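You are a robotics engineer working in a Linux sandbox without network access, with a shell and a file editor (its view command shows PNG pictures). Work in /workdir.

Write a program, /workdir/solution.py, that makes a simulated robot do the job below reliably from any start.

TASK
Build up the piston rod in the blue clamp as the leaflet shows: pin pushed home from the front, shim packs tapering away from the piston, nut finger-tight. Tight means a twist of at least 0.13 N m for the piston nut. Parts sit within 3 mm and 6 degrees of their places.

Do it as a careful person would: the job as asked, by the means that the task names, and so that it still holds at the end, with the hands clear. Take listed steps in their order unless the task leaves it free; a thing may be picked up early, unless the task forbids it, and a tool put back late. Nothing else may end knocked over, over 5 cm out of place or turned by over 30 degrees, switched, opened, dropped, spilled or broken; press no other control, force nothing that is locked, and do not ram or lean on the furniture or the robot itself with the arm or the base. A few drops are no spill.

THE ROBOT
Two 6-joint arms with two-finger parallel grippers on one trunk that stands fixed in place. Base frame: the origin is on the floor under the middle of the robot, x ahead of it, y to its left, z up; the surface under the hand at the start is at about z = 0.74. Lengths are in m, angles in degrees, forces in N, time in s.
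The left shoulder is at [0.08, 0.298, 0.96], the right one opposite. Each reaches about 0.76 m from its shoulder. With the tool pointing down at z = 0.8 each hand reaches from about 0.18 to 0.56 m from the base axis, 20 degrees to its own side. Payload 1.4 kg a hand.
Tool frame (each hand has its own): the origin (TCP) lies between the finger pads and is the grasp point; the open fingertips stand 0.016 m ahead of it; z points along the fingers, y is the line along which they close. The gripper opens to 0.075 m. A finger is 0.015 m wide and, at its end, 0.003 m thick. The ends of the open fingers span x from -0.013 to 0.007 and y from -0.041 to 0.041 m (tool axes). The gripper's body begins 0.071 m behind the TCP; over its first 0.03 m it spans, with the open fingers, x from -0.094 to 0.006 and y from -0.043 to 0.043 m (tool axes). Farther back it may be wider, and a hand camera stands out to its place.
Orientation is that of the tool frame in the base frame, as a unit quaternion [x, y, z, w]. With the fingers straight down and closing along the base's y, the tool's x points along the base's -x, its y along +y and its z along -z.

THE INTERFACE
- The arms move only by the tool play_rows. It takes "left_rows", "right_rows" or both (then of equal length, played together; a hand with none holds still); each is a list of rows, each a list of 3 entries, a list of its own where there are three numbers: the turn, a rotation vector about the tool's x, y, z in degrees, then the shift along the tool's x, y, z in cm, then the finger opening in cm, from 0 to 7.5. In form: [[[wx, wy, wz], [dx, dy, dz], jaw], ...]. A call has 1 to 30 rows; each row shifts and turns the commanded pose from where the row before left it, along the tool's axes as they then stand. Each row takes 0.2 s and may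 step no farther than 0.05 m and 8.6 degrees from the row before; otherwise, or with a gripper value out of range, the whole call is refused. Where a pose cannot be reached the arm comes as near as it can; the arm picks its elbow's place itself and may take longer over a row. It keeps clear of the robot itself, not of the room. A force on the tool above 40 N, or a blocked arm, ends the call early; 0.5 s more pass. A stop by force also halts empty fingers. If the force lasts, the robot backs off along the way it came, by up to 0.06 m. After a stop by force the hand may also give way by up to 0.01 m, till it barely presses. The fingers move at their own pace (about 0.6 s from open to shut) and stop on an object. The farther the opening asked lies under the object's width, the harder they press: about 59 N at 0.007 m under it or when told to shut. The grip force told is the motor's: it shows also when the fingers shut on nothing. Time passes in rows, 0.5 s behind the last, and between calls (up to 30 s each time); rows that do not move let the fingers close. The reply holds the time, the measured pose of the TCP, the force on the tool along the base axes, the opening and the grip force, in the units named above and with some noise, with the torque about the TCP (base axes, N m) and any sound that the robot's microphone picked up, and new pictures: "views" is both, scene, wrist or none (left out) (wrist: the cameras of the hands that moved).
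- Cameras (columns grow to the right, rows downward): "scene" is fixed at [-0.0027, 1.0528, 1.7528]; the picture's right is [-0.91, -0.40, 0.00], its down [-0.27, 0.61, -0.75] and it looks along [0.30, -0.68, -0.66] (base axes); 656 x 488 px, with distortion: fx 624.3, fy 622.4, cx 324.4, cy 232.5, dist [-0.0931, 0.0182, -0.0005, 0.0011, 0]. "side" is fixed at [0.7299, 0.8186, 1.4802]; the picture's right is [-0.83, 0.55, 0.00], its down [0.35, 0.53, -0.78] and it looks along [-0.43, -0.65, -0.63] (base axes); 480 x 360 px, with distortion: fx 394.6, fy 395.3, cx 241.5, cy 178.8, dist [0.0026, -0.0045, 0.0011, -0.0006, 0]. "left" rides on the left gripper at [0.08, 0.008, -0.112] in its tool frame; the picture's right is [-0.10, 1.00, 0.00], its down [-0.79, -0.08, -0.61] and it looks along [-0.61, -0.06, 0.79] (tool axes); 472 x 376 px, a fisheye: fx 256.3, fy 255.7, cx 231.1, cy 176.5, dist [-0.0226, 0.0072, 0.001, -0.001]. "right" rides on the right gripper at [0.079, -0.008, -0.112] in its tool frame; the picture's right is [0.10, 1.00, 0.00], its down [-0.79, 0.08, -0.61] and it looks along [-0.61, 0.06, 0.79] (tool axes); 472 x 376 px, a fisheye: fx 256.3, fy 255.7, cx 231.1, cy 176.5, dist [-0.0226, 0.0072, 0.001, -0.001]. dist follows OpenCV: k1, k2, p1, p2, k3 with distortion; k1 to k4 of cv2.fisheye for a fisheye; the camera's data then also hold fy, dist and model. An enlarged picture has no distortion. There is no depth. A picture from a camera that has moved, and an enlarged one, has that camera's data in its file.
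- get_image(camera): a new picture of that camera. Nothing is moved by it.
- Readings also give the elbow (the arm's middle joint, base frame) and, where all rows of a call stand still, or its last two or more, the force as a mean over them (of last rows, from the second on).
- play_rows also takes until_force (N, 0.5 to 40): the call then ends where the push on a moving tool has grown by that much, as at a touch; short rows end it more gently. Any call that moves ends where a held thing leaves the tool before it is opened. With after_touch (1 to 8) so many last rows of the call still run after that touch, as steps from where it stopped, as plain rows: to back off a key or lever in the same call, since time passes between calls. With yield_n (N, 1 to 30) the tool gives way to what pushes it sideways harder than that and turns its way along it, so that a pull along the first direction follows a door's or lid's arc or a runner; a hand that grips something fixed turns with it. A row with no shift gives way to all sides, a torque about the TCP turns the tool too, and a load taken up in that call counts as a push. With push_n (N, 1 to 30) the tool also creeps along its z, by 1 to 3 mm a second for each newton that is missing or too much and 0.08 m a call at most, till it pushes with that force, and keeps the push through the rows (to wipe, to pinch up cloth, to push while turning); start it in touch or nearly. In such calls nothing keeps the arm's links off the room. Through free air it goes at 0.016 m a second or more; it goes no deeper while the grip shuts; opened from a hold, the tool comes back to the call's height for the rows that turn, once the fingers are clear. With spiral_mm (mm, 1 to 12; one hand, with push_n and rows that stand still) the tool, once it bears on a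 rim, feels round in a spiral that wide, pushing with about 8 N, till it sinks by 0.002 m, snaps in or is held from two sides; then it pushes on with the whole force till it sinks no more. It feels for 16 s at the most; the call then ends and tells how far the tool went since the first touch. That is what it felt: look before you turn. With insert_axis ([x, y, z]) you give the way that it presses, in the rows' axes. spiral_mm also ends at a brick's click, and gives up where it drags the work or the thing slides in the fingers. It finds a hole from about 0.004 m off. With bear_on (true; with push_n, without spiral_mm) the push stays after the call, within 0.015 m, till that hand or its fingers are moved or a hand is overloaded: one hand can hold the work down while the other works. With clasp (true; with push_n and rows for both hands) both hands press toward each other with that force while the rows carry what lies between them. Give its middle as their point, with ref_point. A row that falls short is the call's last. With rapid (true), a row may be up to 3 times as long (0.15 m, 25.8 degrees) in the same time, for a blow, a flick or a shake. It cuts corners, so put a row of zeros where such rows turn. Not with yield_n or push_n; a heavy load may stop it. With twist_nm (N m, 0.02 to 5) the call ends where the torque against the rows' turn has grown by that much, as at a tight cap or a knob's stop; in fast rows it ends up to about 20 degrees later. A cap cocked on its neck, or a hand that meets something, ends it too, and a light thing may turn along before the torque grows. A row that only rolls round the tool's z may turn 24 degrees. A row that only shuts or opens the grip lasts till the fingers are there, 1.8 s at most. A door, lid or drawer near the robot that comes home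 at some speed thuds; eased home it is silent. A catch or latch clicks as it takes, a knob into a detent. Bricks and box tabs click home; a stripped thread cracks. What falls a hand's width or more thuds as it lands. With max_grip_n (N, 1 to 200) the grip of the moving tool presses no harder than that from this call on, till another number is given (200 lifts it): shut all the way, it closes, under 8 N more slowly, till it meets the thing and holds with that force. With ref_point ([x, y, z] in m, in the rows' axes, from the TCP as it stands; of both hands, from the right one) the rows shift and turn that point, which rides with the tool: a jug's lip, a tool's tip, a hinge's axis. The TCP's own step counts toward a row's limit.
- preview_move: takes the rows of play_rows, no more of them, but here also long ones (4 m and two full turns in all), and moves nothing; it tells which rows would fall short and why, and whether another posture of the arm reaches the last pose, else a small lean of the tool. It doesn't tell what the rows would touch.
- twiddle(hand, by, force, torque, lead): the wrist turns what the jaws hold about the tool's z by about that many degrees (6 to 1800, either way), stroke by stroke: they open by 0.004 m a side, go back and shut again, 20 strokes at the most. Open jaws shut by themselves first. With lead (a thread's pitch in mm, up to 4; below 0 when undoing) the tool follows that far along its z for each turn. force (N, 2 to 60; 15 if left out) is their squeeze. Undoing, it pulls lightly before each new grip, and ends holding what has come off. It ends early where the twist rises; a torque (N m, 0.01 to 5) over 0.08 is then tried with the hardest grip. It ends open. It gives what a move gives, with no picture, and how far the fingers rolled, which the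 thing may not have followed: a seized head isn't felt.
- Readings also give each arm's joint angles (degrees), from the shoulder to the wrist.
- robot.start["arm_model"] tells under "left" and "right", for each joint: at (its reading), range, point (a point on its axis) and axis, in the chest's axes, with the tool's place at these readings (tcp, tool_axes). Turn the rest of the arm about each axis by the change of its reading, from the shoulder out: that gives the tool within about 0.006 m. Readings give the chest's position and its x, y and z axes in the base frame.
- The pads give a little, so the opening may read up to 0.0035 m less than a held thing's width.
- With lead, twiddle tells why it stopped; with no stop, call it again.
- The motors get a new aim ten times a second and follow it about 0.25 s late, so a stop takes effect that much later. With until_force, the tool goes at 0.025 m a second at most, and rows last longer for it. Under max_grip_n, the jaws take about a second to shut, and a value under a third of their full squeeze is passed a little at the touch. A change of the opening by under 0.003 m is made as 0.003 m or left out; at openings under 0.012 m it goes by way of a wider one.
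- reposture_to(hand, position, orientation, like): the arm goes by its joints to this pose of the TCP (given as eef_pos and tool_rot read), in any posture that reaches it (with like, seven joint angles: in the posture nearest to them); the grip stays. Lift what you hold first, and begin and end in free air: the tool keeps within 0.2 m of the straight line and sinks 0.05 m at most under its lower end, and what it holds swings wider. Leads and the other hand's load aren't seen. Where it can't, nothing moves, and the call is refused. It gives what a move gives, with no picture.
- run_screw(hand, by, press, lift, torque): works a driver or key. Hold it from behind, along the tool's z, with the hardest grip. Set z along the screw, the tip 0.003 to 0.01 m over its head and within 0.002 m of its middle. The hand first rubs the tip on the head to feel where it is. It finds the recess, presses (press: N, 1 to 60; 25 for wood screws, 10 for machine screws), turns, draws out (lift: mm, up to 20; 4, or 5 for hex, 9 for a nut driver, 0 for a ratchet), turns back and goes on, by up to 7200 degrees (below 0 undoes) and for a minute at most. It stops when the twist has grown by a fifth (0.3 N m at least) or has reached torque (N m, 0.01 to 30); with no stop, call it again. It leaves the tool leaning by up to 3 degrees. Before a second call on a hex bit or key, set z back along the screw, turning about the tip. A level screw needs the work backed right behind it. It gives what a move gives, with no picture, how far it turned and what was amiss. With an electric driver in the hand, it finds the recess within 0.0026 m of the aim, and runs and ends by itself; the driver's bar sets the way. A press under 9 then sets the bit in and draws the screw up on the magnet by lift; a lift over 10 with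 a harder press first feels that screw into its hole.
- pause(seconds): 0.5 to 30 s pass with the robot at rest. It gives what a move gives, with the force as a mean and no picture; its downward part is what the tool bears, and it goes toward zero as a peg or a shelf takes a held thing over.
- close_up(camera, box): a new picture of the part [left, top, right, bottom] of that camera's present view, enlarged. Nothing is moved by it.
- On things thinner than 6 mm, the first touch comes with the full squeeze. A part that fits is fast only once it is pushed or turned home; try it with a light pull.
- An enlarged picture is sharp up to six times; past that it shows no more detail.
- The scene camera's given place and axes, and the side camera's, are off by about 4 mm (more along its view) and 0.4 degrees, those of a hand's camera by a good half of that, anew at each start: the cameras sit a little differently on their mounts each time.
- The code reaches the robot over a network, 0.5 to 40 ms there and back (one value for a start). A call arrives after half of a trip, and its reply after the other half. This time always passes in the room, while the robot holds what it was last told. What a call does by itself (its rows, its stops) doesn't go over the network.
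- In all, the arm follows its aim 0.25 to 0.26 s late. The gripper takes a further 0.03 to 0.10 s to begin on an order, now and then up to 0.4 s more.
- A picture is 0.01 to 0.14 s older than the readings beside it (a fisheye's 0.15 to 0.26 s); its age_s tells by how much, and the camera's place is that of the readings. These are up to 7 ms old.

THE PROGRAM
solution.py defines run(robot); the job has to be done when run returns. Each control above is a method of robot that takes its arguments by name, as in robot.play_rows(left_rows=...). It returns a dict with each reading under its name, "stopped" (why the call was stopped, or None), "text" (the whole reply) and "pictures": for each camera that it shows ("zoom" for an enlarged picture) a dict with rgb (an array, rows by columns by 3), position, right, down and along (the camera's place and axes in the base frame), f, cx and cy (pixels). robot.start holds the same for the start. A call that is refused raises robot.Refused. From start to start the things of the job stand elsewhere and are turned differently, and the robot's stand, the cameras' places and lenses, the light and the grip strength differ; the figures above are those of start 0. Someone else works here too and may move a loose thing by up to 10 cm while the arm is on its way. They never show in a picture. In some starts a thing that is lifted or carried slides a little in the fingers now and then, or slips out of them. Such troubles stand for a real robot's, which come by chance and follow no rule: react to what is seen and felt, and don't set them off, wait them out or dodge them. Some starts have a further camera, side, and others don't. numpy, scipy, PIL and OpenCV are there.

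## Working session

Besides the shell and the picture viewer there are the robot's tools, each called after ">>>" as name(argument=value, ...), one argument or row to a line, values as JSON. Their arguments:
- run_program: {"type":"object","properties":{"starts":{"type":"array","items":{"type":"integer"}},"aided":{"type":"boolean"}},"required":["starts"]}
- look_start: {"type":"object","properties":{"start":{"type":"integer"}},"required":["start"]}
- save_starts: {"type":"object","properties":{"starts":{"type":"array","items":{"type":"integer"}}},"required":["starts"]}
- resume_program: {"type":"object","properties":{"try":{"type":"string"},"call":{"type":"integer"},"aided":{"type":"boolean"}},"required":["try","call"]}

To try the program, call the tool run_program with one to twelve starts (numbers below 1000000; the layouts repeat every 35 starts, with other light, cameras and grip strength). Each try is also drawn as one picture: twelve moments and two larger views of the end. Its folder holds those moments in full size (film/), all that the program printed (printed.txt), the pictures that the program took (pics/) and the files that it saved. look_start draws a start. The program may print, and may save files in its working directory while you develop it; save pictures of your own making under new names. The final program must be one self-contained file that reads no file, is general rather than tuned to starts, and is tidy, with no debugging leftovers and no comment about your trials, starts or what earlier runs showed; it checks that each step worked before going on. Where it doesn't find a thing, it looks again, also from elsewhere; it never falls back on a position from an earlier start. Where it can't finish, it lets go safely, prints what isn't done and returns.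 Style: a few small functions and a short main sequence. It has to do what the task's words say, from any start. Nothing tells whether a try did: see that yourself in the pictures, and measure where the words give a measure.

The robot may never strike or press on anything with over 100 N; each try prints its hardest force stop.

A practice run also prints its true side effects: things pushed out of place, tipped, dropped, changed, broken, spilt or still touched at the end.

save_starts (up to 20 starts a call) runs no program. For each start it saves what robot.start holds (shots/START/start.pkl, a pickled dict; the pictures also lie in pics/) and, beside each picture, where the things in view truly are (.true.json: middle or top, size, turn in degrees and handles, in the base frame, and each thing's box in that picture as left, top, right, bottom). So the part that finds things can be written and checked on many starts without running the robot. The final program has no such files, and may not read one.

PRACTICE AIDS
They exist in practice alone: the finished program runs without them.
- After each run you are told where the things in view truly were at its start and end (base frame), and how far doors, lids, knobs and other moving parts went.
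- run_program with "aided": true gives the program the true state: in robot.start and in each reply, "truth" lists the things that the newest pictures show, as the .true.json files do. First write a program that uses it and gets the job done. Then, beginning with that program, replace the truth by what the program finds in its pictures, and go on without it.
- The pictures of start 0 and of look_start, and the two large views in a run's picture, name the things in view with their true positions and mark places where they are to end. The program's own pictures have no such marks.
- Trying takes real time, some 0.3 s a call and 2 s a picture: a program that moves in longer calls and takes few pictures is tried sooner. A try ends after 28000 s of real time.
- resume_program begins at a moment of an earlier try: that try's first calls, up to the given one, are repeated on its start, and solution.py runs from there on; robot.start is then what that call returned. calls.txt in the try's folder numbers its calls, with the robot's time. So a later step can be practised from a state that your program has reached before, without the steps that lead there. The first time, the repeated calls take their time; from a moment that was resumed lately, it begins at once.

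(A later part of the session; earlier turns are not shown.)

```bash
cd /workdir/dev/src; cat e_parts.py f_find.py g_bench.py
```

```text
# ------------------------------------------------------------------- parts

PEG, SOFT = TABLE + 0.022, 8


class Part:
    """A thing to be fitted. Sizes are given in mm; pose is where it was last seen, and astray tells that it may
    have fallen. It goes along way, by depth from its first touch, to its home, which is reckoned from the rod's
    tip or from the clamp. It can rest with its axis at the given tilts."""

    ringed, on_rod, spins, all_spins, symmetries = True, True, (0,), (0,), None
    leans, way, axis, sunk = (45, 40, 50, 35, 53, 30, 56, 25, 20), -UP, UP, 0.006

    def __init__(self, name, diameter, height, bore, colour, rest=TABLE, squeeze=25, pieces=None, rims=None, under=None):
        self.name, self.colour, self.rest, self.squeeze = name, colour, rest, squeeze
        self.pose, self.astray, self.on_stand, self.delivered, self.recess = None, False, rest > TABLE, False, 0
        self.radius, self.width, self.height = diameter / 2000, diameter / 1000, height / 1000
        self.pieces = pieces or [puck(diameter, 0, height)]
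        self.rims = rims or [(diameter, height - 0.6), (diameter - 1.2, height), (bore, height)]
        self.sided, self.under = bool(under), under or [(d, height - z) for d, z in self.rims]
        self.face = np.array([d for d, z in self.rims if z > height - 0.3]) / 2000
        self.crown, self.middle, self.core = UP * self.height, UP * self.height / 2, UP * min(self.height / 2, 0.0125)
        self.tilts = (0, 90, 180)[:1 + (height > 3.5) + self.sided]

    def shape(self, eye):
        return np.vstack([silhouette(self.pieces, eye), near_arcs(self.rims if eye[2] > 0 else self.under, eye)])

    def resting(self, eye):
        return self.shape(eye)

    def fitted(self, eye):
        outline = self.shape(eye)
        return outline[outline[:, 2] > self.recess - 0.0002]

    def squeezed(self, width):
        """Its shape between the fingers."""
        squash = np.tile([1, min(1, (width + 0.0006) / self.width) if self.squeeze <= SOFT else 1, 1], 2)
        return lambda eye: self.shape(eye / squash[:3]) * squash

    def off_colour(self, view, pose):
        return unlikeness(view.colours(pose(circle(self.crown, self.face.mean())[:, :3])).mean(0), self.colour)

    def corners(self, pose=None):
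        return (pose or self.pose)(np.vstack(self.pieces))

    def laid(self, spot, R):
        """Its pose when it rests, turned by R, with its middle over a spot."""
        return Pose(level(spot - R @ self.middle, spot[2] - self.corners(Pose(R=R))[:, 2].min()), R)

    @property
    def erect(self):
        return abs(elevation(self.pose.R @ self.axis)) > 82

    @property
    def ready(self):
        """Whether it lies so that it can go straight to its place."""
        return elevation(self.pose.R[:, 2]) > 82

    @property
    def thin(self):
        """Whether the fingertips have to touch what it lies on."""
        return not self.on_stand and np.ptp(self.corners()[:, 2]) < 0.0075

    @property
    def hold(self):
        """The point that is taken between the pads."""
        core = self.pose(self.core)
        return level(core, max(core[2], self.corners()[:, 2].min() + (0.003 if self.on_stand else 0.0095)))

    def headings(self, outward):
        """The headings at which the fingers close across it."""
        return outward + np.arange(-130, 131, 10) if self.erect else bearing(self.pose.R @ self.axis) + np.array([0, 180])

    def awkwardness(self, axis, outward):
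        """How much is left to do when it is set down with its axis so."""
        if not self.sided:
            return 90 - abs(elevation(axis))
        return min(90 - elevation(axis), 40 + abs(elevation(axis)) + angle_gap(bearing(-axis), outward) / 8)

    def stages(self, tool, held):
        """The stretches of its way, each from an edge on which it may catch, as far as the hand can go along."""
        c, s, hold = -tool.R[2, 2], -tool.R[2, 0], held.inv(GRASP)[2]
        room = min((0.0815 - 0.005 * s) / c, 0.096 * s + 0.0815 * c - 0.004) - 0.009 + hold
        end = min(self.depth - max(0.0115 - hold, 0.003), room)
        return [(0, 0.008), (TIP - SHOULDER, end)] if end > TIP - SHOULDER else [(0, end)]

    def solid(self):
        corners = self.corners()
        middle = (corners.min(0) + corners.max(0)) / 2
        return Solid(Pose(middle), corners[:, 2].max(), norm((corners - middle)[:, :2], axis=1).max())

    def stand(self):
        """What it is kept on."""
        return [Solid(self.pose, PEG + 0.005, 0.01), Solid(self.pose, TABLE + 0.008, 0.056)]


class Spring(Part):
    spins = all_spins = range(0, 360, 30)
    turns = np.linspace(-2.35, 2.35, 140)
    path = np.c_[9.76 * np.cos(2 * np.pi * turns), 9.76 * np.sin(2 * np.pi * turns),
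                 np.interp(turns, [-2.35, -1.47, 1.47, 2.35], [1.3, 2.85, 27.15, 28.7])] / 1000

    def shape(self, eye):
        return wire(self.path, 0.00174, eye)


class Nut(Part):
    spins, all_spins = range(-20, 31, 10), range(0, 60, 10)
    home, depth, seat = Pose(UP * -0.005), 0.005, Pose(UP * -0.012)

    def __init__(self):
        super().__init__("nut", 19.6, 9, (), (160, 140, 72), pieces=[puck(19.6, 0, 9, 0.9, 6)], rims=[(17, 9), (10, 9)])
        self.width = 0.017

    def shape(self, eye):
        if eye[2] < self.middle[2]:
            return self.shape(eye * [1, 1, -1] + self.crown) * [1, 1, -1, 1, 1, -1] + np.r_[self.crown, 0, 0, 0]
        corners = circle(np.zeros(3), 0.001, 6)[:, :2]
        flanks = prism(9.8 * corners, 0.00085, 0.00815, eye, 9)
        flanks = flanks[(flanks[:, 2] < 0.008) | (flanks[:, :2] @ eye[:2] > 0)]
        return np.vstack([flanks, polygon(8.83 * corners, 0.009, 8), polygon(6.08 * corners, 0.009, 5)])

    def headings(self, outward):
        return bearing(self.pose.R[:, 0]) + np.arange(-150, 151, 60) if self.erect else super().headings(outward)

    def stages(self, tool, held):
        return [(0, self.depth)]


class Rod(Part):
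    ringed, on_rod, spins, symmetries, sunk = False, False, (-6, -3, 0, 3, 6), (0, 180), 0.02
    home, depth, ready, thin = Pose(UP * (BLOCK[2] - POCKET_DEPTH)), POCKET_DEPTH, True, False
    shape = staticmethod(eye_shape)

    def __init__(self):
        pieces = [turned(*[(20 if z < 40 else 14, z) for z in range(0, 205, 12)], sides=8)]
        super().__init__("rod", 14, 204, 0, (175, 185, 202), TABLE + 0.01, squeeze=200, pieces=pieces)
        self.middle, self.core = UP * 0.025, UP * 0.066

    @property
    def leans(self):
        return (57, 55, 60) if self.erect else (-33, -30, -27)

    def resting(self, eye):
        return stand_shape(eye) if self.on_stand else eye_shape(eye)

    def fitted(self, eye):
        outline = eye_shape(eye)
        return outline[outline[:, 2] > POCKET_DEPTH + 0.001]

    def off_colour(self, view, pose):
        return 0

    def awkwardness(self, axis, outward):
        return 3 * abs(elevation(axis)) + abs(angle_gap(bearing(axis), outward) - 95) / 4

    def stages(self, tool, held):
        return [(0, self.depth + 0.001)]

    def stand(self):
        return []


class Pin(Part):
    ringed, on_rod, spins, all_spins, symmetries = False, False, (-6, -3, 0, 3, 6), range(-180, 180, 8), (0,)
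    leans, way, axis = (38, 42, 22, 19, 17), EX, EX
    home, depth, socket = Pose([-BLOCK[0], 0, PIN_HEIGHT]), PIN_LENGTH, Pose([0.009, 0.1, -0.022])
    shape = staticmethod(pin_shape)

    def __init__(self):
        super().__init__("pin", 22, 22, 0, (175, 55, 55), TABLE + 0.032, squeeze=200, pieces=PIN, rims=[(1, 22), (16, 22)])
        self.crown, self.middle, self.core = np.array([-0.015, 0, 0.009]), EX * 0.005, np.array([-0.023, 0, 0.003])

    @property
    def ready(self):
        return abs(elevation(self.pose.R[:, 0])) < 15

    def fitted(self, eye):
        outline = pin_shape(eye)
        return outline[outline[:, 0] < 0]

    def awkwardness(self, axis, outward):
        return 2 * abs(elevation(axis)) + angle_gap(bearing(axis), outward) / 4

    def stages(self, tool, held):
        return [(0, min(self.depth + 0.001, 0.081 - (tool.R @ [-0.096, 0, -0.0815])[0]))]

    def stand(self):
        return [Solid(self.pose @ Pose([0.009, 0.05, 0]), TABLE + 0.011, half=(0.05, 0.1)),
                Solid(self.pose @ self.socket, TABLE + 0.028, half=(0.015, 0.017)),
                Solid(self.pose @ Pose(EX * 0.005), TABLE + 0.026, half=(0.022, 0.012))]


def shims(name, diameter, colour):
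    return Part(name, diameter, 2, (), colour, PEG, pieces=[puck(diameter, 0, 1.75, 0)], rims=[(diameter, 1.75), (9.9, 1.75)])


def rings():
    """What goes on the rod, in the leaflet's order."""
    black, blue, silver = (46, 49, 54), (50, 82, 175), (175, 185, 202)
    return [Part("bump washer", 38, 3, 15.9, black, PEG),
            Part("bump rubber", 36, 30, (), (205, 178, 118), squeeze=SOFT,
                 rims=[(36, 11.4), (31.3, 12), (23, 30), (15.8, 30)], under=[(34.8, 0), (15.8, 0)],
                 pieces=[puck(36, 0, 11.9), turned((31.3, 12), (24.1, 29.4), (22.9, 30))]),
            Part("end cover", 46, 12, 15.9, (178, 64, 64), under=[(41.8, 0), (15.9, 0)],
                 pieces=[turned((41.8, 0), (43, 0.6), (46, 11.4), (44.8, 12))]),
            Part("seal head", 40, 22, (), silver, rims=[(28.6, 22), (38.8, 22), (40, 11.45), (40.7, 8.1)],
                 under=[(15.9, 0), (38.8, 0), (40, 11.45), (40.7, 8.1)], pieces=[puck(40, 0, 22), puck(40.7, 8.1, 11.4, 0.1)]),
            Part("rod seal", 26, 9, 16.5, (90, 125, 116), squeeze=SOFT),
            Part("seal keeper", 32, 3, 15.9, (182, 110, 67), PEG),
            Spring("spring", 23, 30, 16, (70, 95, 155), squeeze=15),
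            Part("spring collar", 28, 9, 15.9, (222, 225, 230)),
            Part("stop plate", 30, 4, 11.3, (160, 146, 86), PEG),
            shims("small blue shims", 23, blue),
            shims("large blue shims", 35, blue),
            Part("piston", 40, 14, (), (90, 94, 102), rims=[(11.5, 14), (38.8, 14), (40.3, 3.1), (40.3, 11.1)]),
            shims("large silver shims", 35, silver),
            shims("medium silver shims", 28, silver),
            shims("small silver shims", 21, silver),
            Part("nut washer", 19, 4, 11, black, PEG)]


def stacked(parts):
    """Gives the rings their homes. The seal sits in a recess, and the stop plate on the rod's shoulder."""
    top = SEAT
    for part in parts:
        part.recess = 0.004 * (part.name == "rod seal")
        top = SHOULDER if part.name == "stop plate" else top - part.recess
        part.home, part.depth, top = Pose(UP * (top - TIP)), TIP - top, top + part.height
    return parts


# ----------------------------------------------------------------- finding

TILE, CELL = 0.16, 0.0012


def likely_spots(view, part, rest):
    """The spots in a view that look like the top of a part that lies at the height rest, with their likelihoods."""
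    z = rest + part.crown[2]
    points = lattice(level(view.target - TILE, z), level(view.target + TILE, z), CELL)
    points = points.reshape(int(np.sqrt(len(points))), -1, 3)
    pixels = view.project(points)
    soft, seen = sample(view.soft, pixels), cv2.erode(sample(view.clear, pixels), np.ones((15, 15)))
    slant, (y, x) = slants(soft, 0.6), np.mgrid[-21:22, -21:22] * CELL + 1e-9
    r = np.hypot(x, y)
    rims = sum(np.exp(-((r - radius) / CELL) ** 2) for radius in part.face)
    face = abs(r - part.face.mean()) < np.ptp(part.face) * 0.4
    if part.ringed:
        edges = sum(cv2.filter2D(slant[..., k], -1, rims * way / r ** 2 / rims.sum()) for k, way in enumerate((x * x - y * y, 2 * x * y)))
    else:
        around = abs(r - 0.023) < 0.002
        edges = 0.8 - cv2.filter2D(1.0 * (unlikeness(soft ** 2 - 4, part.colour) < 2), -1, around / around.sum())
    score = edges - 0.12 * unlikeness(cv2.filter2D(soft ** 2 - 4, -1, face / face.sum()), part.colour) - 9.0 * (seen == 0)
    peaks = (score == cv2.dilate(score, np.ones((21, 21)))) & (score > 0.25)
    return [(likelihood, level(spot, rest), view) for likelihood, spot in zip(score[peaks], points[peaks])]


def sightings_of(views, part, rest, known):
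    """Tries a part's outline at the likeliest spots outside the known solids. Gives rows of score, part and pose."""
    tried, doubt = [], 0.002 + 0.5 * norm(part.crown[:2])
    spots = sorted((spot for view in views for spot in likely_spots(view, part, rest)), key=lambda row: -row[0])
    for likelihood, spot, view in spots:
        if (len(tried) < 9 and sum(norm(spot - other) < 0.03 for other in tried) < 2
                and all(solid.distance(level(spot, TABLE)[None]) > 0.005 for solid in known)):
            tried.append(spot)
            pose, share = locate(view, part.resting, Pose(spot), [0.7, 0.7, 8, doubt, doubt, 0.003], part.all_spins)
            yield share + 0.5 * likelihood - 0.1 * part.off_colour(view, pose), part, pose


def find_parts(views, kinds, known):
    """The poses of those parts that the views show; kinds are pairs of a part and a height at which it may lie."""
    sightings = sorted((row for kind in kinds for row in sightings_of(views, *kind, known)), key=lambda row: -row[0])
    pegged = [pose.p for _, part, pose in sightings if part.ringed and pose.p[2] > TABLE + 0.016][:12]
    parts, places, best = list(dict(kinds)), [], {}
    for score, part, pose in sightings:
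        if part.ringed and pose.p[2] > TABLE + 0.016 and len(pegged) > 6:
            score -= 0.3 * (norm(pose.p - np.median(pegged, 0)) > 0.2)
        place = next((k for k, p in enumerate(places) if norm((pose.p - p)[:2]) < 0.025), len(places))
        places += [pose.p] * (place == len(places))
        best.setdefault((parts.index(part), place), (score, pose))
        #~ DEBUG.append((part.name,score,pose))
    gains = np.zeros((len(parts), len(places)))
    for cell, (score, _) in best.items():
        gains[cell] = max(score - 0.75, 0)
    return {parts[i]: best[i, k][1] for i, k in zip(*linear_sum_assignment(-gains)) if gains[i, k] > 0}


# ------------------------------------------------------------------- bench

class Bench:
    """What is known of the table: the clamp, the loose parts and what is built up."""

    def __init__(self, robot):
        self.arms = [Arm(robot, "left", 1), Arm(robot, "right", -1)]
        self.rod, self.pin, self.nut = Rod(), Pin(), Nut()
        self.loose = [self.rod, self.pin, *stacked(rings()), self.nut]
        self.clamp, self.stands, self.stack, self.marks = rough_clamp(robot.start["pictures"]), {}, [], {}

    @property
    def plate(self):
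        return Solid(self.clamp, TABLE + 0.017, half=(0.05, 0.07))

    def surroundings(self, but=None):
        """The solids beside the work. The leaflet behind it counts as a wall."""
        wall = max([self.clamp.p[0] + 0.18] + [part.pose.p[0] + 0.045 for part in self.loose[:1] if part.pose])
        parts = [part.solid() for part in self.loose if part.pose and part is not but]
        return [self.plate, Solid(Pose([wall + 1, 0, 0]), 1.05, half=(1, 1))] + sum(self.stands.values(), parts)

    def solids(self, but=None):
        return self.surroundings(but) + self.stack + [Solid(self.clamp, TABLE + BLOCK[2], half=BLOCK[:2])]

    def travel(self, arm, goal):
        for other in self.arms:
            if other is not arm:
                other.park(self.solids())
        arm.travel(goal, self.solids(arm.part))

    def park(self):
        for arm in self.arms:
            arm.park(self.solids())

    def tiles(self, shift):
        """Pictures from above of all the table."""
        for arm, rows in zip(self.arms, ((0.52, 0.3, 0.08), (-0.1, -0.32))):
            arm.jaw = OPEN
            for target in [np.array([x, y, TABLE]) + shift for k, y in enumerate(rows) for x in (0.31, 0.5, 0.68)[::(-1) ** k]]:
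                for q in itertools.islice(viewpoints(arm, target), 4):
                    try:
                        arm.travel(arm.pose_at(q), [UNKNOWN] + self.stack[:1])
                    except Trouble:
                        continue
                    #~ TAG[0]='tile'
                    view = arm.look(target, TILE, True)
                    view.hide(self.clamp(turned((46, 60), (40, 237), sides=8)) if self.stack else [])
                    view.target = target
                    yield view
                    break
            arm.park([UNKNOWN] + self.stack[:1])

    def survey(self):
        """Finds the loose parts, looking again from elsewhere while some are missing."""
        self.park()
        views, sought = [], [part for part in self.loose if part is not self.rod]
        for shift in ([0, 0, 0], [-0.07, 0.09, 0]):
            views += self.tiles(shift)
            found = find_parts(views, [(part, part.rest) for part in sought], [self.plate])
            #~ log('survey',now(),'missing',[p.name for p in sought if p not in found],{p.name:(P.p.round(3).tolist()) for p,P in found.items() if p.pose and norm(p.pose.p-P.p)>.008})
            if len(found) == len(sought):
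                break
        for part in sought:
            part.pose = found.get(part)
            if part.pose:
                part.pose.p[2] = part.rest
            if part.pose and part.on_stand:
                self.stands[part] = part.stand()
        if self.rod in self.loose:
            self.rod.pose = self.pin.pose and self.pin.pose @ self.pin.socket

    def free_spot(self, arm, part):
        """A roomy place on the table, handy for an arm, at which to set a part down."""
        spots = lattice([0.3, -0.4, TABLE], [0.5, 0.55, TABLE], 0.02)
        room = np.min([solid.distance(spots) for solid in self.solids(part)], 0)
        handy = abs(norm((spots - arm.root)[:, :2], axis=1) - 0.36) + 0.2 * norm(spots - part.pose.p, axis=1)
        return spots[np.argmax(np.minimum(room, 0.08 + part.height / 2) - 0.3 * handy)]

    def mark(self, arm, part):
        """Where this arm last found what a part's home is reckoned from."""
        return self.marks.get((arm, part.on_rod), self.clamp @ self.rod.home @ Pose(UP * TIP) if part.on_rod else self.clamp)

    def landmark(self, arm, part, doubt):
        """The same, as the arm's camera sees it now."""
        guess = self.mark(arm, part)
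        point, half, shape = ((UP * -0.026, 0.032, tip_shape(TIP - max(part.depth, 0.012))) if part.on_rod
                              else ([-0.011, 0, 0.045], 0.06, clamp_shape))
        #~ TAG[0]=part.name.replace(' ','')+'_mark'
        view = arm.look(guess(point), half, True)
        pose, share = locate(view, shape, guess, [0.7, 0.7, 1, doubt, doubt, 0.002])
        #~ log(' mark',fmt(guess.inv@pose),round(share,2))
        if share < 0.45:
            return guess
        self.marks[arm, part.on_rod] = Pose(pose.p, self.clamp.R)
        return pose

    def note_fitted(self, part):
        home, top = self.clamp @ self.rod.home, TABLE + self.rod.home.p[2] + TIP
        self.stack.append(Solid(home, top, 0.007) if part is self.rod else
                          Solid(home @ Pose(EX * -0.037), TABLE + 0.057, half=(0.015, 0.011)) if part is self.pin else
                          Solid(home, top - part.depth + part.height, part.radius))
        self.loose.remove(part)
```

```bash
cd /workdir/dev/src; cat h_take.py i_fit.py j_nut.py k_main.py
```

```text
# ------------------------------------------------------------------ taking

SIGHT = np.linspace([0.08, 0, -0.112], GRASP, 16)[1:-3]
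LEANS = (-35, -25, -15, 0, 15, 30, 45, 55)


def opening(part):
    return min(OPEN, 2 * part.radius + (0.012 if part.astray else 0.018))


def merit(arm, tools, solids, jaw, least=0.005):
    """How well the hand can stand in all these poses: the room it has, less for a twisted wrist."""
    postures = [arm.posture(tool) for tool in tools]
    if not all(reachable(q, 2.5) for q in postures):
        return -np.inf
    room = min(arm.clearance(q, solids, jaw, SIGHT) for q in postures)
    return min(room, 0.02) + 0.02 - 1.5e-4 * abs(postures[0][4:]).max() if room > least else -np.inf


def grips(bench, arm, part, lean, least=0.005):
    """The hand's poses for taking a part at a lean, with their merits."""
    hold, floor = part.hold, part.corners()[:, 2].min()
    solids = [solid for solid in bench.solids(part) if solid.top > floor + 0.005]
    tools = [hand_at(hold, heading, lean) for heading in part.headings(bearing(hold - arm.root))]
    rated = [(merit(arm, [tool, tool + UP * 0.04], solids, opening(part), least), tool) for tool in tools]
    return [pair for pair in rated if pair[0] > 0]


def plan_fit(bench, part):
    """The arm, and its poses for taking a part and for holding it at the start of its way in; or None."""
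    best, around, stops = (0, None), bench.surroundings(part), [part.way * -0.02, part.way * min(part.depth, 0.09)]
    for (rank, lean), arm in itertools.product(enumerate(part.leans if part.ready else ()), bench.arms):
        if best[0] > 0.08 - 0.003 * rank:
            break
        goal, takes = bench.mark(arm, part) @ part.home + part.way * -part.depth, grips(bench, arm, part, lean)
        if part.on_rod:
            target = goal.p + UP * (part.hold - part.pose.p)[2]
            pairs = [(take, hand_at(target, bearing(target - arm.root) + aside, lean))
                     for take in sorted(takes, key=lambda take: take[0])[-1:] for aside in range(-60, 61, 15)]
        else:
            pairs = [(take, goal @ Pose(R=turn(UP * spin)) @ part.pose.inv @ take[1]) for take in takes for spin in part.symmetries]
        for (ease, take), put in pairs:
            score = ease + merit(arm, [put + way for way in stops], around, opening(part), 0.002) - 0.003 * rank
            if score > best[0] and elevation(put.R[:, 0]) < 0:
                best = score, (arm, take, put)
    return best[1]


def plan_move(bench, part):
    """The arm, and its poses for taking a part and for setting it down where it is easier to fit."""
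    options = []
    for arm in bench.arms:
        spot = bench.free_spot(arm, part)
        outward, axis = bearing(spot - arm.root), part.pose.R @ part.axis
        puts = [hand_at(spot + UP * 0.012, outward + aside, lean) for aside in range(-120, 121, 15) for lean in LEANS]
        puts = [(merit(arm, [put, put + UP * 0.04], bench.solids(part), opening(part)), put) for put in puts]
        takes = [take for lean in LEANS for take in grips(bench, arm, part, lean, 0.001)]
        options += [(500 * (a + b) - part.awkwardness(put.R @ take.R.T @ axis, outward), arm, take, put, spot)
                    for a, take in takes for b, put in puts if b > 0]
    if not options:
        raise Trouble("it lies out of reach")
    _, arm, take, put, spot = max(options, key=lambda option: option[0])
    return arm, take, part.laid(spot, put.R @ take.R.T @ part.pose.R) @ part.pose.inv @ take


def sight(arm, part, doubt):
    """Looks whether a part lies where it is thought to, and notes its exact pose."""
    #~ TAG[0]=part.name.replace(' ','')+'_sight'
    view = arm.look(part.pose(part.middle), max(part.radius, 0.02) + 3 * doubt + 0.003)
    spread = [5, 5, 8] + [doubt] * 3 if part.astray else [0.7, 0.7, 8, doubt, doubt, min(doubt, 0.003)]
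    pose, share = locate(view, part.resting, part.pose, spread, part.spins)
    #~ log(' sight',fmt(part.pose.inv@pose),round(share,2),'col %.1f'%part.off_colour(view,pose))
    if share > 0.5:
        part.pose = pose
    return share > 0.5


def take(bench, arm, part, tool):
    """Takes a part and lifts it, with the hand leaning and heading about as in tool."""
    def over_part():
        turns = (part.headings(heading) - heading + 180) % 360 - 180
        aside = min(turns, key=abs)
        R = turn(UP * aside * (abs(aside) < 35)) @ tool.R
        return Pose(part.hold - R @ GRASP, R)

    heading, arm.jaw = bearing(tool.R[:, 1]) - 90, opening(part)
    if len(part.spins) == 1 and part.ready:
        part.pose = part.pose @ Pose(R=turn(UP * (heading - bearing(part.pose.R[:, 0]))))
    back = level(tool.R[:, 2], 0) * -0.035 if part is bench.rod and part.erect else UP * 0.04
    bench.travel(arm, tool + back)
    if not sight(arm, part, 0.006):
        raise Trouble("it is no longer where it was")
    arm.settle(over_part() + back / 3, 0.002)
    for trim in UP * [[0], [-0.002], [0.002]]:
        arm.settle(over_part() + trim, 0.001)
        sight(arm, part, 0.0012)
        arm.settle(over_part() + trim, 0.0007)
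        if part.thin:
            arm.slide(over_part() + UP * -0.012, -UP, 0.004)
        arm.grip(0, part.squeeze)
        #~ show(arm,' grip',over_part())
        if 0.75 * part.width < arm.width < part.width + 0.0035:
            break
        arm.grip(opening(part))
    else:
        arm.move(arm.tool + back)
        raise Trouble("the grip missed it")
    held = arm.tool.inv @ part.pose
    arm.part, arm.held = part, held + EY * -held(part.core)[1]
    arm.glide(arm.tool + UP * part.sunk, 0.005)
    arm.shift(UP * 0.03)


def set_down(bench, arm, tool):
    """Lowers what is held to where it lies when the hand is at tool, and lets go."""
    part = arm.part
    bench.travel(arm, tool + UP * 0.04)
    arm.settle(tool + UP * (part.sunk + 0.004), 0.001)
    arm.slide(tool + UP * -0.004, -UP, 0.004, (0.003, 0.005) * part.on_stand)
    #~ show(arm,' down',tool)
    arm.release(opening(part))
    arm.shift(UP * 0.04) if part is not bench.rod else arm.back_off()


def fetch(bench, part):
    """Takes a part so that it can be fitted, setting it down elsewhere first where that is needed.
    Gives the arm and its pose at the start of the part's way in."""
    for _ in range(4):
        direct = plan_fit(bench, part)
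        arm, tool, put = direct or plan_move(bench, part)
        #~ log(' plan' if direct else ' move',arm.name,'lean %.0f %.0f'%(-elevation(tool.R[:,0]),-elevation(put.R[:,0])),arm.posture(tool).round(),arm.posture(put).round(),tool.p,put.p)
        take(bench, arm, part, tool)
        if direct:
            return arm, put
        landing = put @ arm.held
        part.on_stand, part.astray = False, True
        part.pose = part.laid(level(landing(part.middle), TABLE), landing.R)
        set_down(bench, arm, part.pose @ arm.held.inv)
        part.pose = part.laid(level(landing(part.middle), TABLE), toppled(part, landing.R))
    raise Trouble("it could not be brought to hand")


def toppled(part, R):
    """How a part comes to rest that is let go when turned by R."""
    axis = R @ part.axis
    rise = 90 * np.round(elevation(axis) / 90) if part.sided or not part.on_rod else 90
    return turn(UP * bearing(axis)) @ turn(EY * (elevation(part.axis) - rise))


def look_in_hand(arm):
    """Notes how the part sits in the hand now, since it may have slid."""
    part, held = arm.part, arm.held

    def beside_pads(eye):
        outline = part.squeezed(arm.width)(eye)
        x, y, z = (held(outline[:, :3]) - GRASP).T
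        return outline[(abs(y) < arm.width / 2 - 0.0002) | (np.hypot(x, z) > 0.025)]

    #~ TAG[0]=part.name.replace(' ','')+'_hand'
    view = arm.look((arm.tool @ held)(part.middle), max(part.radius, 0.015, min(part.height, 0.044) / 2) + 0.008)
    pose, share = locate(view, beside_pads, arm.tool @ held, [1.5, 1.5, 3, 0.0012, 0.0012, 0.0012])
    if share < 0.75:
        wide = locate(view, beside_pads, arm.tool @ held, [3, 3, 3, 0.004, 0.004, 0.004], range(-20, 21, 5), held.R[1])
        #~ log(' narrow',fmt(held.inv@arm.tool.inv@pose),round(share,2),'wide',fmt(held.inv@arm.tool.inv@wide[0]),round(wide[1],2))
        pose, share = wide if wide[1] > share + 0.12 else (pose, share)
    #~ log(' in hand',fmt(held.inv@arm.tool.inv@pose),round(share,2))
    if share > 0.4:
        arm.held = arm.tool.inv @ pose


def let_go(bench):
    """Puts whatever is held back where it was taken from."""
    for arm in bench.arms:
        if arm.part:
            set_down(bench, arm, arm.part.pose @ arm.held.inv)
# ----------------------------------------------------------------- fitting

def enter(arm, mouth, way):
    """Moves what is held along a way that begins at an edge, feeling about if it catches there.
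    mouth is the hand's pose at that edge. Tells whether it got to the end."""
    axis = unit(way)
    if not arm.settle(mouth + axis * -0.007, 0.001):
        return False
    arm.glide(mouth + axis * -0.0015, 0.003)
    #~ show(arm,' hover',mouth)
    left = arm.slide(mouth + way, axis, 0.006 + 0.006 * abs(axis[0]), (0.003, 0.004, 0.0055))
    #~ show(arm,' slid left %.1f'%(left*1e3),mouth)
    return left < 0.002 + 0.1 * norm(way)


def line_up(bench, arm, doubt):
    """Looks at the part in the hand and at where it goes. Gives the hand's pose for their first touch."""
    part = arm.part
    look_in_hand(arm)
    goal = bench.landmark(arm, part, doubt) @ part.home @ Pose(part.way * -part.depth)
    if part.on_rod:
        goal = Pose(goal.p, turn(UP * bearing((arm.tool @ arm.held).R[:, 0])))
    return goal @ arm.held.inv


def insert(bench, arm):
    """Brings the part in the hand as far along its way as the hand can go."""
    part = arm.part
    way = bench.clamp.R @ part.way
    for _ in range(4):
        arm.settle(line_up(bench, arm, 0.004) + way * -0.010, 0.0015)
        mouth = line_up(bench, arm, 0.002)
        if all(enter(arm, mouth + way * start, way * (end - start)) for start, end in part.stages(mouth, arm.held)):
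            return
        arm.glide(arm.tool + way * ((mouth.p - arm.tool.p) @ way - 0.015), 0.01)
    raise Trouble("it caught on its way in")


def shortfall(bench, arm, part, expected=(0,)):
    """How far a part is seen to stand short of its home; infinite if it is not seen there."""
    home = (bench.mark(arm, part) if part.on_rod else bench.landmark(arm, part, 0.003)) @ part.home
    spread = [1, 1, 3, 0.002, 0.002, 0.002] if part.on_rod else [0.5] * 3 + list(0.0004 + 0.003 * abs(part.way))
    #~ TAG[0]=part.name.replace(' ','')+'_seat'
    view = arm.look(home(part.middle - 0.03 * EX * part.way), 0.032 + 0.01 * part.way[0], True)
    pose, share = max((locate(view, part.fitted, home @ Pose(part.way * -gap), spread, part.spins) for gap in expected),
                      key=lambda found: found[1])
    #~ log(' seat',fmt(home.inv@pose),round(share,2))
    return -home.inv(pose.p) @ part.way if share > 0.55 else np.inf


def inspect(bench, part, expected=(0,)):
    """The same from a better place, and the arm that looked."""
    point = (bench.mark(None, part) @ part.home)(part.middle - 0.03 * EX * part.way)
    for lean, arm, aside in itertools.product((45, 35, 55), sorted(bench.arms, key=lambda arm: norm(point - arm.root)), (0, 25, -25)):
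        heading, arm.jaw = bearing(point - arm.root) + aside, OPEN
        tool = hand_at(point + turn(UP * heading) @ [-0.06, 0, 0.05], heading, lean)
        if merit(arm, [tool], bench.solids(), OPEN) > 0:
            bench.travel(arm, tool)
            return shortfall(bench, arm, part, expected), arm
    return np.inf, None


def push_pin(bench, gap):
    """Pushes on the pin's knob with the tips of the shut fingers."""
    for heading, lean, arm in itertools.product((0, 30, 50, 65), (40, 30), sorted(bench.arms, key=lambda arm: norm(bench.clamp.p - arm.root))):
        home = bench.mark(arm, bench.pin) @ bench.pin.home
        axis, R = home.R[:, 0], home.R @ turn(EY * -15) @ attitude(-heading * arm.side, lean)
        end = Pose(home(EX * -KNOB) - R @ [-0.002, 0, 0.015], R)
        start = end + axis * -(gap + 0.01)
        if merit(arm, [start, start + UP * 0.03, end], bench.surroundings() + bench.stack[:1], 0.001) > 0:
            #~ log(' push',arm.name,heading,lean,arm.posture(start).round())
            arm.jaw = 0
            bench.travel(arm, start + UP * 0.03)
            arm.settle(start, 0.001)
            left = arm.slide(end + axis * 0.002, axis, 0.018)
            #~ show(arm,' pushed left %.1f'%(left*1e3),end)
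            return arm.shift(axis * -0.02 + UP * 0.03)


def pin_goes_home(bench):
    """Checks the pin and pushes it while it stands out. Tells whether it is home."""
    for _ in range(4):
        gap = inspect(bench, bench.pin, np.arange(0, 0.04, 0.009))[0]
        #~ log('pin gap %.1f'%(gap*1e3),now())
        if not 0.0012 < gap < PIN_LENGTH:
            break
        push_pin(bench, gap)
    return gap < 0.0025


def is_fitted(bench, part):
    return pin_goes_home(bench) if part is bench.pin else abs(inspect(bench, part)[0]) < 0.005


def fit_part(bench, part):
    """Takes a part to its place and lets go. Tells whether it is seen to sit there."""
    if not part.pose:
        raise Trouble("it was not found")
    arm, put = fetch(bench, part)
    #~ trial(bench,arm,put)
    bench.travel(arm, put + part.way * -0.016 + UP * 0.004)
    part.delivered = True
    insert(bench, arm)
    arm.release(opening(part))
    seated = part is not bench.pin and abs(shortfall(bench, arm, part)) < 0.004
    arm.back_off()
    return seated


def install(bench, part):
    """Fits a part; where that fails, looks for it anew and starts over."""
    for attempt in range(5):
        #~ log('==',part.name,attempt,now())
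        try:
            if attempt:
                bench.survey()
            if fit_part(bench, part):
                return bench.note_fitted(part)
            why = "it does not sit right"
        except Trouble as trouble:
            why = trouble
            #~ log('TROUBLE',trouble,now())
            let_go(bench)
        if part.delivered and is_fitted(bench, part):
            return bench.note_fitted(part)
    raise Trouble("%s: %s" % (part.name, why))


# --------------------------------------------------------------------- nut

PITCH, TIGHT, WIDE, SNUG = 0.00125, 0.27, 0.036, 0.014


class Spanner:
    """Turns the nut on the rod by strokes of a leaning hand about the rod's axis."""

    def __init__(self, bench):
        self.bench, self.nut = bench, bench.nut
        for self.sweep, spare, self.lean, self.arm, aside in itertools.product(
                (120, 60), (10, 6, 3), (45, 50, 55, 60), bench.arms, (0, -4, 4)):
            tip = bench.mark(self.arm, self.nut).p
            self.middle = bearing(tip - self.arm.root) + aside
            if all(reachable(self.arm.posture(hand_at(tip, self.middle + self.sweep * side, self.lean)), spare)
                   for side in (-0.5, 0, 0.5)):
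                return
        raise Trouble("the nut is out of reach")

    def approach(self, first):
        """Looks at the nut and sets the open fingers at its flats, heading at first or up to 60 degrees on.
        Gives the point between them and how far the nut stands above its seat."""
        arm, nut = self.arm, self.nut
        seat, arm.jaw = self.bench.mark(arm, nut) @ nut.seat, WIDE
        self.bench.travel(arm, hand_at(seat(UP * 0.038), first - 30, self.lean))
        #~ TAG[0]='nut_on'
        view = arm.look(seat(UP * 0.008), 0.026, True)
        pose, share = locate(view, nut.shape, seat + UP * 0.003, [1, 1, 8, 0.003, 0.003, 0.003], nut.all_spins)
        #~ log(' nut',fmt(seat.inv@pose),round(share,2),now())
        if share < 0.45:
            raise Trouble("the nut is not seen on the rod")
        centre, heading = pose.p + UP * 0.0102, first - (first - bearing(pose.R[:, 0]) - 30) % 60
        arm.settle(hand_at(centre + UP * 0.012, heading, self.lean), 0.003)
        arm.settle(hand_at(centre, heading, self.lean), 0.0008)
        return centre, pose.p[2] - seat.p[2]

    def run_down(self):
        """Spins the nut on with a light grip till it resists."""
        arm, first, last = self.arm, self.middle + self.sweep / 2, self.middle - self.sweep / 2
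        centre, height = self.approach(first)
        trim, lowest = arm.aim.p - arm.read.p, centre[2] - max(height, 0)
        for _ in range(int(2500 / self.sweep)):
            centre[2] = max(centre[2] - PITCH * self.sweep / 360, lowest)
            arm.jaw = SNUG
            stopped = arm.swing(centre + trim, self.lean, last, 15, twist_nm=0.12)
            #~ show(arm,' stroke %s %.2f'%(stopped and stopped[:60],self.twist()),hand_at(centre,last,self.lean))
            if stopped or arm.width > self.nut.width + 0.0006:
                break
            arm.jaw = WIDE
            arm.swing(centre + trim, self.lean, first)
            miss = centre - arm.tool(GRASP)
            #~ show(arm,' back',hand_at(centre,first,self.lean))
            trim += 0.6 * miss
            if norm(miss) > 0.0025:
                arm.settle(hand_at(centre, first, self.lean), 0.0012)
        self.let_go()

    def twist(self):
        arm = self.arm
        return (arm.torque - np.cross(arm.tool.R @ GRASP, arm.force))[2]

    def tighten(self):
        """Turns the nut in small steps with a hard grip. Tells whether it is tight on its seat."""
        arm, twist = self.arm, 0
        centre, height = self.approach(self.middle + 45)
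        arm.grip(0)
        trim, heading = arm.aim.p - arm.read.p, bearing(arm.tool.R[:, 2])
        end = max(heading - 50, self.middle - 50)
        while heading > end and twist < TIGHT and abs(arm.width - self.nut.width) < 0.0018:
            heading -= 4 if twist < 0.1 else 2
            arm.swing(centre + trim, self.lean, heading)
            twist = self.twist()
            #~ log('  tight h %.1f lag %.1f'%(heading,bearing(arm.tool.R[:,2])-heading),'twist %.2f'%twist,arm.torque[2],arm.force,arm.width)
        self.let_go()
        return twist >= TIGHT and height < 0.004

    def let_go(self):
        self.arm.grip(WIDE)
        self.arm.shift(UP * 0.028)


def screw_nut_down(bench):
    spanner = Spanner(bench)
    #~ log('spanner',spanner.arm.name,spanner.sweep,spanner.lean,now())
    for _ in range(4):
        spanner.run_down()
        if spanner.tighten():
            return
    raise Trouble("the nut is not tight")


# -------------------------------------------------------------------- main

def build(bench):
    bench.arms[1].park([UNKNOWN])
    bench.clamp = measure_arms(bench.arms, bench.clamp)
    bench.survey()
    for part in list(bench.loose):
        #~ if skip(bench,part):continue
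        install(bench, part)
        #~ stash(bench,part.name.replace(' ',''))
    screw_nut_down(bench)
    if not pin_goes_home(bench):
        raise Trouble("the pin is not home")


def run(robot):
    #~ robot=Spy(robot)
    bench = Bench(robot)
    for step in (build, let_go, Bench.park):
        try:
            step(bench)
        except (Trouble, robot.Refused) as trouble:
            print("Not done:", trouble, "| still loose:", ", ".join(part.name for part in bench.loose) or "nothing")
    #~ log('END',now())
```

```bash
cd /workdir/dev; cat build.py hooks.py y0.py z4.py ed.py dv.py; ls ../runs | tail -30
```

```text
import sys,glob,base64,zlib,re
s=''.join(open(f).read() for f in sorted(glob.glob('/workdir/dev/src/*.py')))
if len(sys.argv)>1:
    s=s.replace('#~ ','')+'\n'+open('/workdir/dev/hooks.py').read()
    for a in sys.argv[1:]:
        if a.endswith('.pk'): s+='\nSTATE=%r\n'%base64.b64encode(zlib.compress(open(glob.glob('/workdir/runs/'+a)[0],'rb').read()))
        else: s+='\n'+open('/workdir/dev/'+a).read()
else: s=re.sub(r'(?m)^ *#~ .*\n','',s)
open('/workdir/solution.py','w').write(s.rstrip('\n')+'\n')
compile(s,'solution.py','exec')
import pickle, time
from PIL import Image
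np.set_printoptions(precision=4,suppress=True,linewidth=200)
_L=open('log.txt','a'); _N=[0]; TAG=['cal']; SAVE=[True]; DEBUG=[]; _T=[0,time.time(),time.process_time()]; BARE=False; DROP=[None]; TRUTH={}
def log(*a): print(*a,file=_L,flush=True)
def now(): return '#%d t=%d real=%d cpu=%d'%(_N[0],_T[0],time.time()-_T[1],time.process_time()-_T[2])
def fmt(P): return str((P.p*1000).round(1))+str(turn_of(P.R).round(1))
def skip(bench,part): return BARE and part.on_rod and part is not bench.nut and (bench.loose.append(bench.loose.pop(bench.loose.index(part))) or True)
def trial(bench,arm,put): pass
class Spy:
    def __init__(s,r): s._r=r; s.start=r.start; s.Refused=r.Refused; s.last=r.start
    def __getattr__(s,n):
        f=getattr(s._r,n)
        def call(**k):
            drop=n=='play_rows' and DROP[0] is not None
            if drop:
                key=[a for a in k if a.endswith('_rows')][0];rows=k[key];j=int(DROP[0]*len(rows));DROP[0]=None
                k[key]=rows[:j]+[[a,b,6.5] for a,b,c in rows[j:j+3]];log(' DROP at row',j,'of',len(rows))
            r=f(**k);_N[0]+=1
            if drop:r['stopped']='injected: the held thing left the tool';log(' dropped near',r[key[:-5]+'_eef_pos'])
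            for t in r.get('truth') or ():TRUTH[t['name'],t['size'][0],tuple(np.round(t['centre'],2))]=t
            if 'left_eef_pos' in r:s.last=r;_T[0]=r['t']
            x=[l[:200] for l in r.get('text','').split('\n') if l and not l.startswith(('left_','right_','chest','t:','left joints','right joints','truth','stopped')) and 'stops so far' not in l]
            if n not in('close_up','get_image','preview_move') and (x or r.get('stopped')): log('  !#%d'%_N[0],n,{a:b for a,b in k.items() if 'rows' not in a},'STOP',r.get('stopped'),x)
            return r
        return call
_look=Arm.look
def _look2(self,point,half,*a,**k):
    v=_look(self,point,half,*a,**k);v.name='%04d_%s'%(_N[0],TAG[0])
    if SAVE[0]:
        pic=dict(v.lens,rgb=cv2.imencode('.jpg',v.rgb,[1,97,cv2.IMWRITE_JPEG_SAMPLING_FACTOR,cv2.IMWRITE_JPEG_SAMPLING_FACTOR_444])[1])
        pickle.dump(dict(pic=pic,cam=(v.pose.p,v.pose.R),tool=(self.tool.p,self.tool.R),w=self.width,point=point,arm=self.name,clear=np.packbits(v.clear),held=self.part and (self.held.p,self.held.R)),open(v.name+'.pkl','wb'))
    return v
Arm.look=_look2
_fit=fit
def fit(view,shape,pose,*a,**k):
    P,share=_fit(view,shape,pose,*a,**k)
    if hasattr(view,'name') and 'tile' not in view.name:
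        d=view.__dict__.setdefault('dots',{});d[getattr(shape,'__qualname__','s')]=(traced(view,shape,P)[1],share)
        im=(255*(view.rgb/255)**.8).astype(np.uint8)
        for i,(px,sh) in enumerate(d.values()):
            c=[(255,0,0),(0,255,0),(255,255,0)][i%3]
            for u in px:cv2.circle(im,(int(u[0]*16),int(u[1]*16)),17,c,-1,shift=4)
            cv2.putText(im,'%.2f'%sh,(5+70*i,460),0,.7,c,2)
        Image.fromarray(im).save(view.name+'.jpg',quality=80)
    return P,share
def show(arm,tag='',goal=None):
    t=arm.tool;r=arm.robot.last
    log(tag,'#%d'%_N[0],*(['err',((t.p-goal.p)*1000).round(1),'rot',turn_of(t.R@goal.R.T).round(1)] if goal else [t.p]),'F',arm.force,'w',arm.width,r[arm.name+'_grasp_force'])
def stash(b,name):
    r=b.arms[0].robot
    def enc(o):
        if isinstance(o,(Pose,Solid,Part,Arm,Bench)):return ('@',type(o).__name__,id(o),{k:enc(v) for k,v in o.__dict__.items() if k not in('robot','lens')})
        if isinstance(o,(list,tuple)):return type(o)(enc(v) for v in o)
        if isinstance(o,dict):return ('%',[(enc(k),enc(v)) for k,v in o.items()])
        return o
    pickle.dump((enc(b),_N[0],[dict(a.lens,rgb=np.zeros(a.lens['rgb'].shape,np.uint8)) for a in b.arms]),open(f'state_{name}.pk','wb'));log('STASH',name,now())
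def revive(robot):
    import base64,zlib
    e,n,L=pickle.loads(zlib.decompress(base64.b64decode(STATE)));_N[0]=n;seen={}
    def dec(o):
        if isinstance(o,tuple) and len(o)==4 and isinstance(o[0],str) and o[0]=='@':
            if o[2] not in seen:
                x=seen[o[2]]=object.__new__(globals()[o[1]]);x.__dict__.update({k:dec(v) for k,v in o[3].items()})
            return seen[o[2]]
        if isinstance(o,tuple) and len(o)==2 and isinstance(o[0],str) and o[0]=='%':return {dec(k):dec(v) for k,v in o[1]}
        if isinstance(o,(list,tuple)):return type(o)(dec(v) for v in o)
        return o
    b=dec(e)
    for a,l in zip(b.arms,L):a.robot=robot;a.lens=l;a.note(robot.start)
    return b
_play=Arm.play;_V=open('verbose.txt','a')
def _play2(self,poses,**o):
    a=self.read.p;c=self.aim.p;r=_play(self,poses,**o)
    print('#%d'%_N[0],self.name[0],TAG[0],'cmd',((poses[-1].p-c)*1e3).round(1),'went',((self.read.p-a)*1e3).round(1),'lead',((self.aim.p-self.read.p)*1e3).round(1),'F',self.force,'w',self.width,self.robot.last[self.name+'_grasp_force'],'T',self.torque,file=_V,flush=True)
    return r
Arm.play=_play2
_install=install;_fails=[]
def install(bench,part):
    if _T[0]>3300 or len(_fails)>1 or time.time()-_T[1]>6500: raise Trouble('dev limit')
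    try:_install(bench,part)
    except Trouble as t:
        log('FAILED',t,now());_fails.append(part.name);stash(bench,'fail'+part.name.replace(' ',''))
        if not part.on_rod or part is bench.nut:raise
        part.pose=None;bench.loose.remove(part)
        for p in bench.loose:
            if p.name in('stop plate','nut'):break
            p.home=p.home+UP*-part.height;p.depth+=part.height
def screw_nut_down(bench,f=screw_nut_down):
    if _fails:raise Trouble('skipped '+str(_fails))
    f(bench)
NAMES={'spring':'top-out spring','piston':'banded piston','rod':'eyed piston rod','pin':'clamp pin'}
def truth_of(part,origin):
    T=[t for t in TRUTH.values() if (t['name']==NAMES.get(part.name,part.name)) or ('shim' in part.name and 'shim' in t['name'] and abs(t['size'][0]-part.width)<.0007)
       or (part.name=='nut washer' and 'washer' in t['name'] and t['size'][0]<.02) or (part.name=='nut' and 'nut' in t['name'] and 'washer' not in t['name'])]
    if 'large' in part.name:T=[t for t in T if all(norm(np.array(t['centre'])-o)>.025 for o in origin)]
    return T[-1] if T else None
def drop(bench,part,rng):
    log('== drop',part.name,now())
    arm,put=fetch(bench,part)
    for other in bench.arms:
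        if other is not arm:other.park(bench.solids())
    DROP[0]=rng.uniform(.1,1)
    try:bench.travel(arm,put+part.way*-.016+UP*.004)
    except Trouble as t:log('TROUBLE',t)
    DROP[0]=None;part.pose=None;bench.loose.remove(part);arm.grip(OPEN)
def near(bench,part,p):
    for arm in sorted(bench.arms,key=lambda a:norm(p-a.root)):
        for q in itertools.islice(viewpoints(arm,p,(0,),(.93,.98,1.03),bench.solids()),2):
            arm.jaw=OPEN
            try:bench.travel(arm,arm.pose_at(q))
            except Trouble:continue
            TAG[0]=part.name.replace(' ','')+'_near';return arm.look(p,.12 if part is bench.rod else .055,True)
def pinch(bench,part,v,p,rng):
    pose,sh=locate(v,part.shape,Pose(p-part.middle),[2,2,8,.009,.009,.004]);log(' pinch seen',pose.p,round(sh,2))
    if sh<.55:return
    part.pose,part.on_stand,part.astray=pose,False,True
    for lean in (45,15,-15) if 'shim' in part.name else (45,):
        G=[(e,arm,t) for arm in bench.arms for e,t in grips(bench,arm,part,lean,.001)]
        if not G:log(' PINCH',part.name,lean,'no grip');continue
        e,arm,t=max(G,key=lambda g:g[0])
        try:
            take(bench,arm,part,t);look_in_hand(arm);log(' PINCH',part.name,lean,'held',arm.width,fmt(arm.held))
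            set_down(bench,arm,part.pose@arm.held.inv)
        except Trouble as x:log(' PINCH',part.name,lean,'FAIL',x);let_go(bench)
    part.pose=None
def build(bench):
    bench.arms[1].park([UNKNOWN])
    bench.clamp = measure_arms(bench.arms, bench.clamp)
    bench.survey();stash(bench,'first')
    rng=np.random.default_rng(int(bench.clamp.p[0]*1e6));order=list(rng.permutation(bench.loose[2:]))[:14]
    for part in bench.loose[:2]:
        if rng.uniform()<.4:order.insert(0,part)
        else:
            try:install(bench,part)
            except Trouble as t:log('FAILED',t)
    for r in range(0,len(order),4):
        done=[]
        for part in order[r:r+4]:
            try:
                if part.pose:drop(bench,part,rng);done.append(part)
            except Trouble as t:log('TROUBLE',t);let_go(bench)
        bench.park();TRUTH.clear();log('ROUND',r//4,now());views=list(bench.tiles([0,0,0]))
        origin=[p.pose.p for p in bench.loose if 'large' in p.name and p.pose]
        T={p.name:truth_of(p,origin) for p in done}
        for p in done:
            t=T[p.name];log('FELL',p.name,t and (t['centre'],t['tilt'],t['yaw'],t['foot_top_z']))
        pickle.dump((T,dict(TRUTH),[v.name for v in views]),open('round%d.pk'%(r//4),'wb'));stash(bench,'round%d'%(r//4))
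        for p in done:
            t=T[p.name]
            if t and t['centre'][2]>.7:
                c=np.array(t['centre']);v=near(bench,p,c)
                if v and p.height<.005 and np.ptp(t['foot_top_z'])<.006 and c[2]<.756:pinch(bench,p,v,c,rng)
                bench.stands[p,1]=[Solid(Pose(c),t['foot_top_z'][1],.11 if p is bench.rod else p.radius+.01)]
        if time.time()-_T[1]>3000:break
def sub(p,*pairs):
    s=open('/workdir/dev/src/'+p).read()
    for a,b in pairs:
        if isinstance(a,tuple):
            i=s.index(a[0]);j=s.index(a[1],i) if a[1] else len(s);s=s[:i]+b+s[j:]
        else:
            assert s.count(a)==1,(p,a,s.count(a));s=s.replace(a,b)
    open('/workdir/dev/src/'+p,'w').write(s)
import glob,pickle,sys,time
from PIL import Image
DEBUG=[]
TAG=['']
def log(*a):pass
def now():return ''
def show(*a):pass
def fmt(P): return str((P.p*1000).round(1))+str(turn_of(P.R).round(1))
exec(''.join(open(f).read() for f in sorted(glob.glob('/workdir/dev/src/*.py'))).replace('#~ ',''))
from mont import mont
np.set_printoptions(precision=4,suppress=True,linewidth=200)
def load(n):
    d=pickle.load(open(n if n.startswith('/') else '/workdir/runs/'+n+'.pkl','rb'))
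    if 'pic' in d and d['pic']['rgb'].ndim<3:d['pic']['rgb']=cv2.imdecode(d['pic']['rgb'],1)
    return d
def drawn(view,*pairs):
    im=(255*(view.rgb/255)**.75).astype(np.uint8)
    for k,(shape,pose) in enumerate(pairs):
        for u in traced(view,shape,pose)[1]:cv2.circle(im,(int(u[0]*16),int(u[1]*16)),15,[(255,0,0),(0,255,0),(255,255,0)][k%3],-1,shift=4)
    return im

def view_of(n):
    d=load(n);v=View(d['pic'],Pose(*d['cam']));v.d=d;v.tool=Pose(*d['tool'])
    if 'clear' in d:v.clear=np.unpackbits(d['clear'])[:v.clear.size].reshape(v.clear.shape)
    return v
def files(run,pat): return sorted(glob.glob(f'/workdir/runs/{run}*/{pat}.pkl'))
def measure(v,shape,pose,w=3):
    pts,px,nn=traced(v,shape,pose);st=np.arange(-w,w+.01,.25)
    e=contrast(v,px[:,None]+st[:,None]*nn[:,None],nn[:,None]*.7);k=e.argmax(1)
    return st[k],e.max(1),px
def multi(views,make,x0,pose0,scale,rigid=False,its=6,w0=8,tilt=.3):
    """fits shape parameters x and one pose per view (or one for all)"""
    x=np.array(x0,float);poses=list(pose0);n=len(x)
    for w in np.geomspace(w0,1.5,its):
        rows=[];rhs=[]
        for i,v in enumerate(views):
            sh=make(x);pts,px,nn=traced(v,sh,poses[i]);g,c,_=measure(v,sh,poses[i],w);wt=np.clip((c-.15)/.5,0,1)/(1+(g/(.5*w))**2)*(abs(g)<w-.3)
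            J=np.zeros((len(px),n+6*len(views)))
            for k in range(n):
                y=x.copy();y[k]+=.15;p2,q2,n2=traced(v,make(y),poses[i]);j=np.argmin(norm(px[:,None]-q2[None],axis=-1)+20*(1-abs(nn@n2.T)),1)
                J[:,k]=np.clip(((q2[j]-px)*(n2[j]*np.sign((n2[j]*nn).sum(1))[:,None]+nn)/2).sum(1)/.15,-20,20)
            P=poses[i];mv=[np.cross(a,pts-P.p)*np.pi/180 for a in np.eye(3)]+list(np.eye(3)*.001);o=n+(0 if rigid else 6*i)
            J[:,o:o+6]=np.array([((v.project(pts+1e-3*m)-px)*nn).sum(1)*1e3 for m in mv]).T
            rows.append(J*wt[:,None]);rhs.append(g*wt)
        A=np.vstack(rows);b=np.concatenate(rhs);D=np.r_[1/np.array(scale,float),np.tile([1/tilt,1/tilt,.1,.05,.05,.05],len(views))]
        d=np.linalg.lstsq(np.vstack([A,np.diag(D)]),np.r_[b,D*np.r_[np.array(x0)-x,np.zeros(6*len(views))]],rcond=None)[0];x=x+d[:n]
        for i in range(len(views)):
            e=d[n+(0 if rigid else 6*i):][:6];poses[i]=Pose(poses[i].p+e[3:]*.001,turn(e[:3])@poses[i].R)
    return x,poses,np.sqrt(np.mean((b-A@d)**2))
def bench_of(pat):
    e,n,L=pickle.load(open(glob.glob('/workdir/runs/'+pat)[0],'rb'));seen={}
    def dec(o):
        if isinstance(o,tuple) and len(o)==4 and isinstance(o[0],str) and o[0]=='@':
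            if o[2] not in seen:
                x=seen[o[2]]=object.__new__(globals()[o[1]]);x.__dict__.update({k:dec(v) for k,v in o[3].items()})
            return seen[o[2]]
        if isinstance(o,tuple) and len(o)==2 and isinstance(o[0],str) and o[0]=='%':return {dec(k):dec(v) for k,v in o[1]}
        if isinstance(o,(list,tuple)):return type(o)(dec(v) for v in o)
        return o
    b=dec(e)
    for a,l in zip(b.arms,L):a.lens=l
    return b
030_start0
031_start0
032_start10
032_start15
032_start20
032_start22
032_start4
032_start6
032_start7
032_start9
033_start0
034_start0
035_start11
035_start12
035_start13
035_start15
035_start17
035_start18
035_start19
035_start20
035_start23
035_start24
036_start13
036_start17
036_start2
036_start20
036_start26
036_start28
036_start31
036_start6
```

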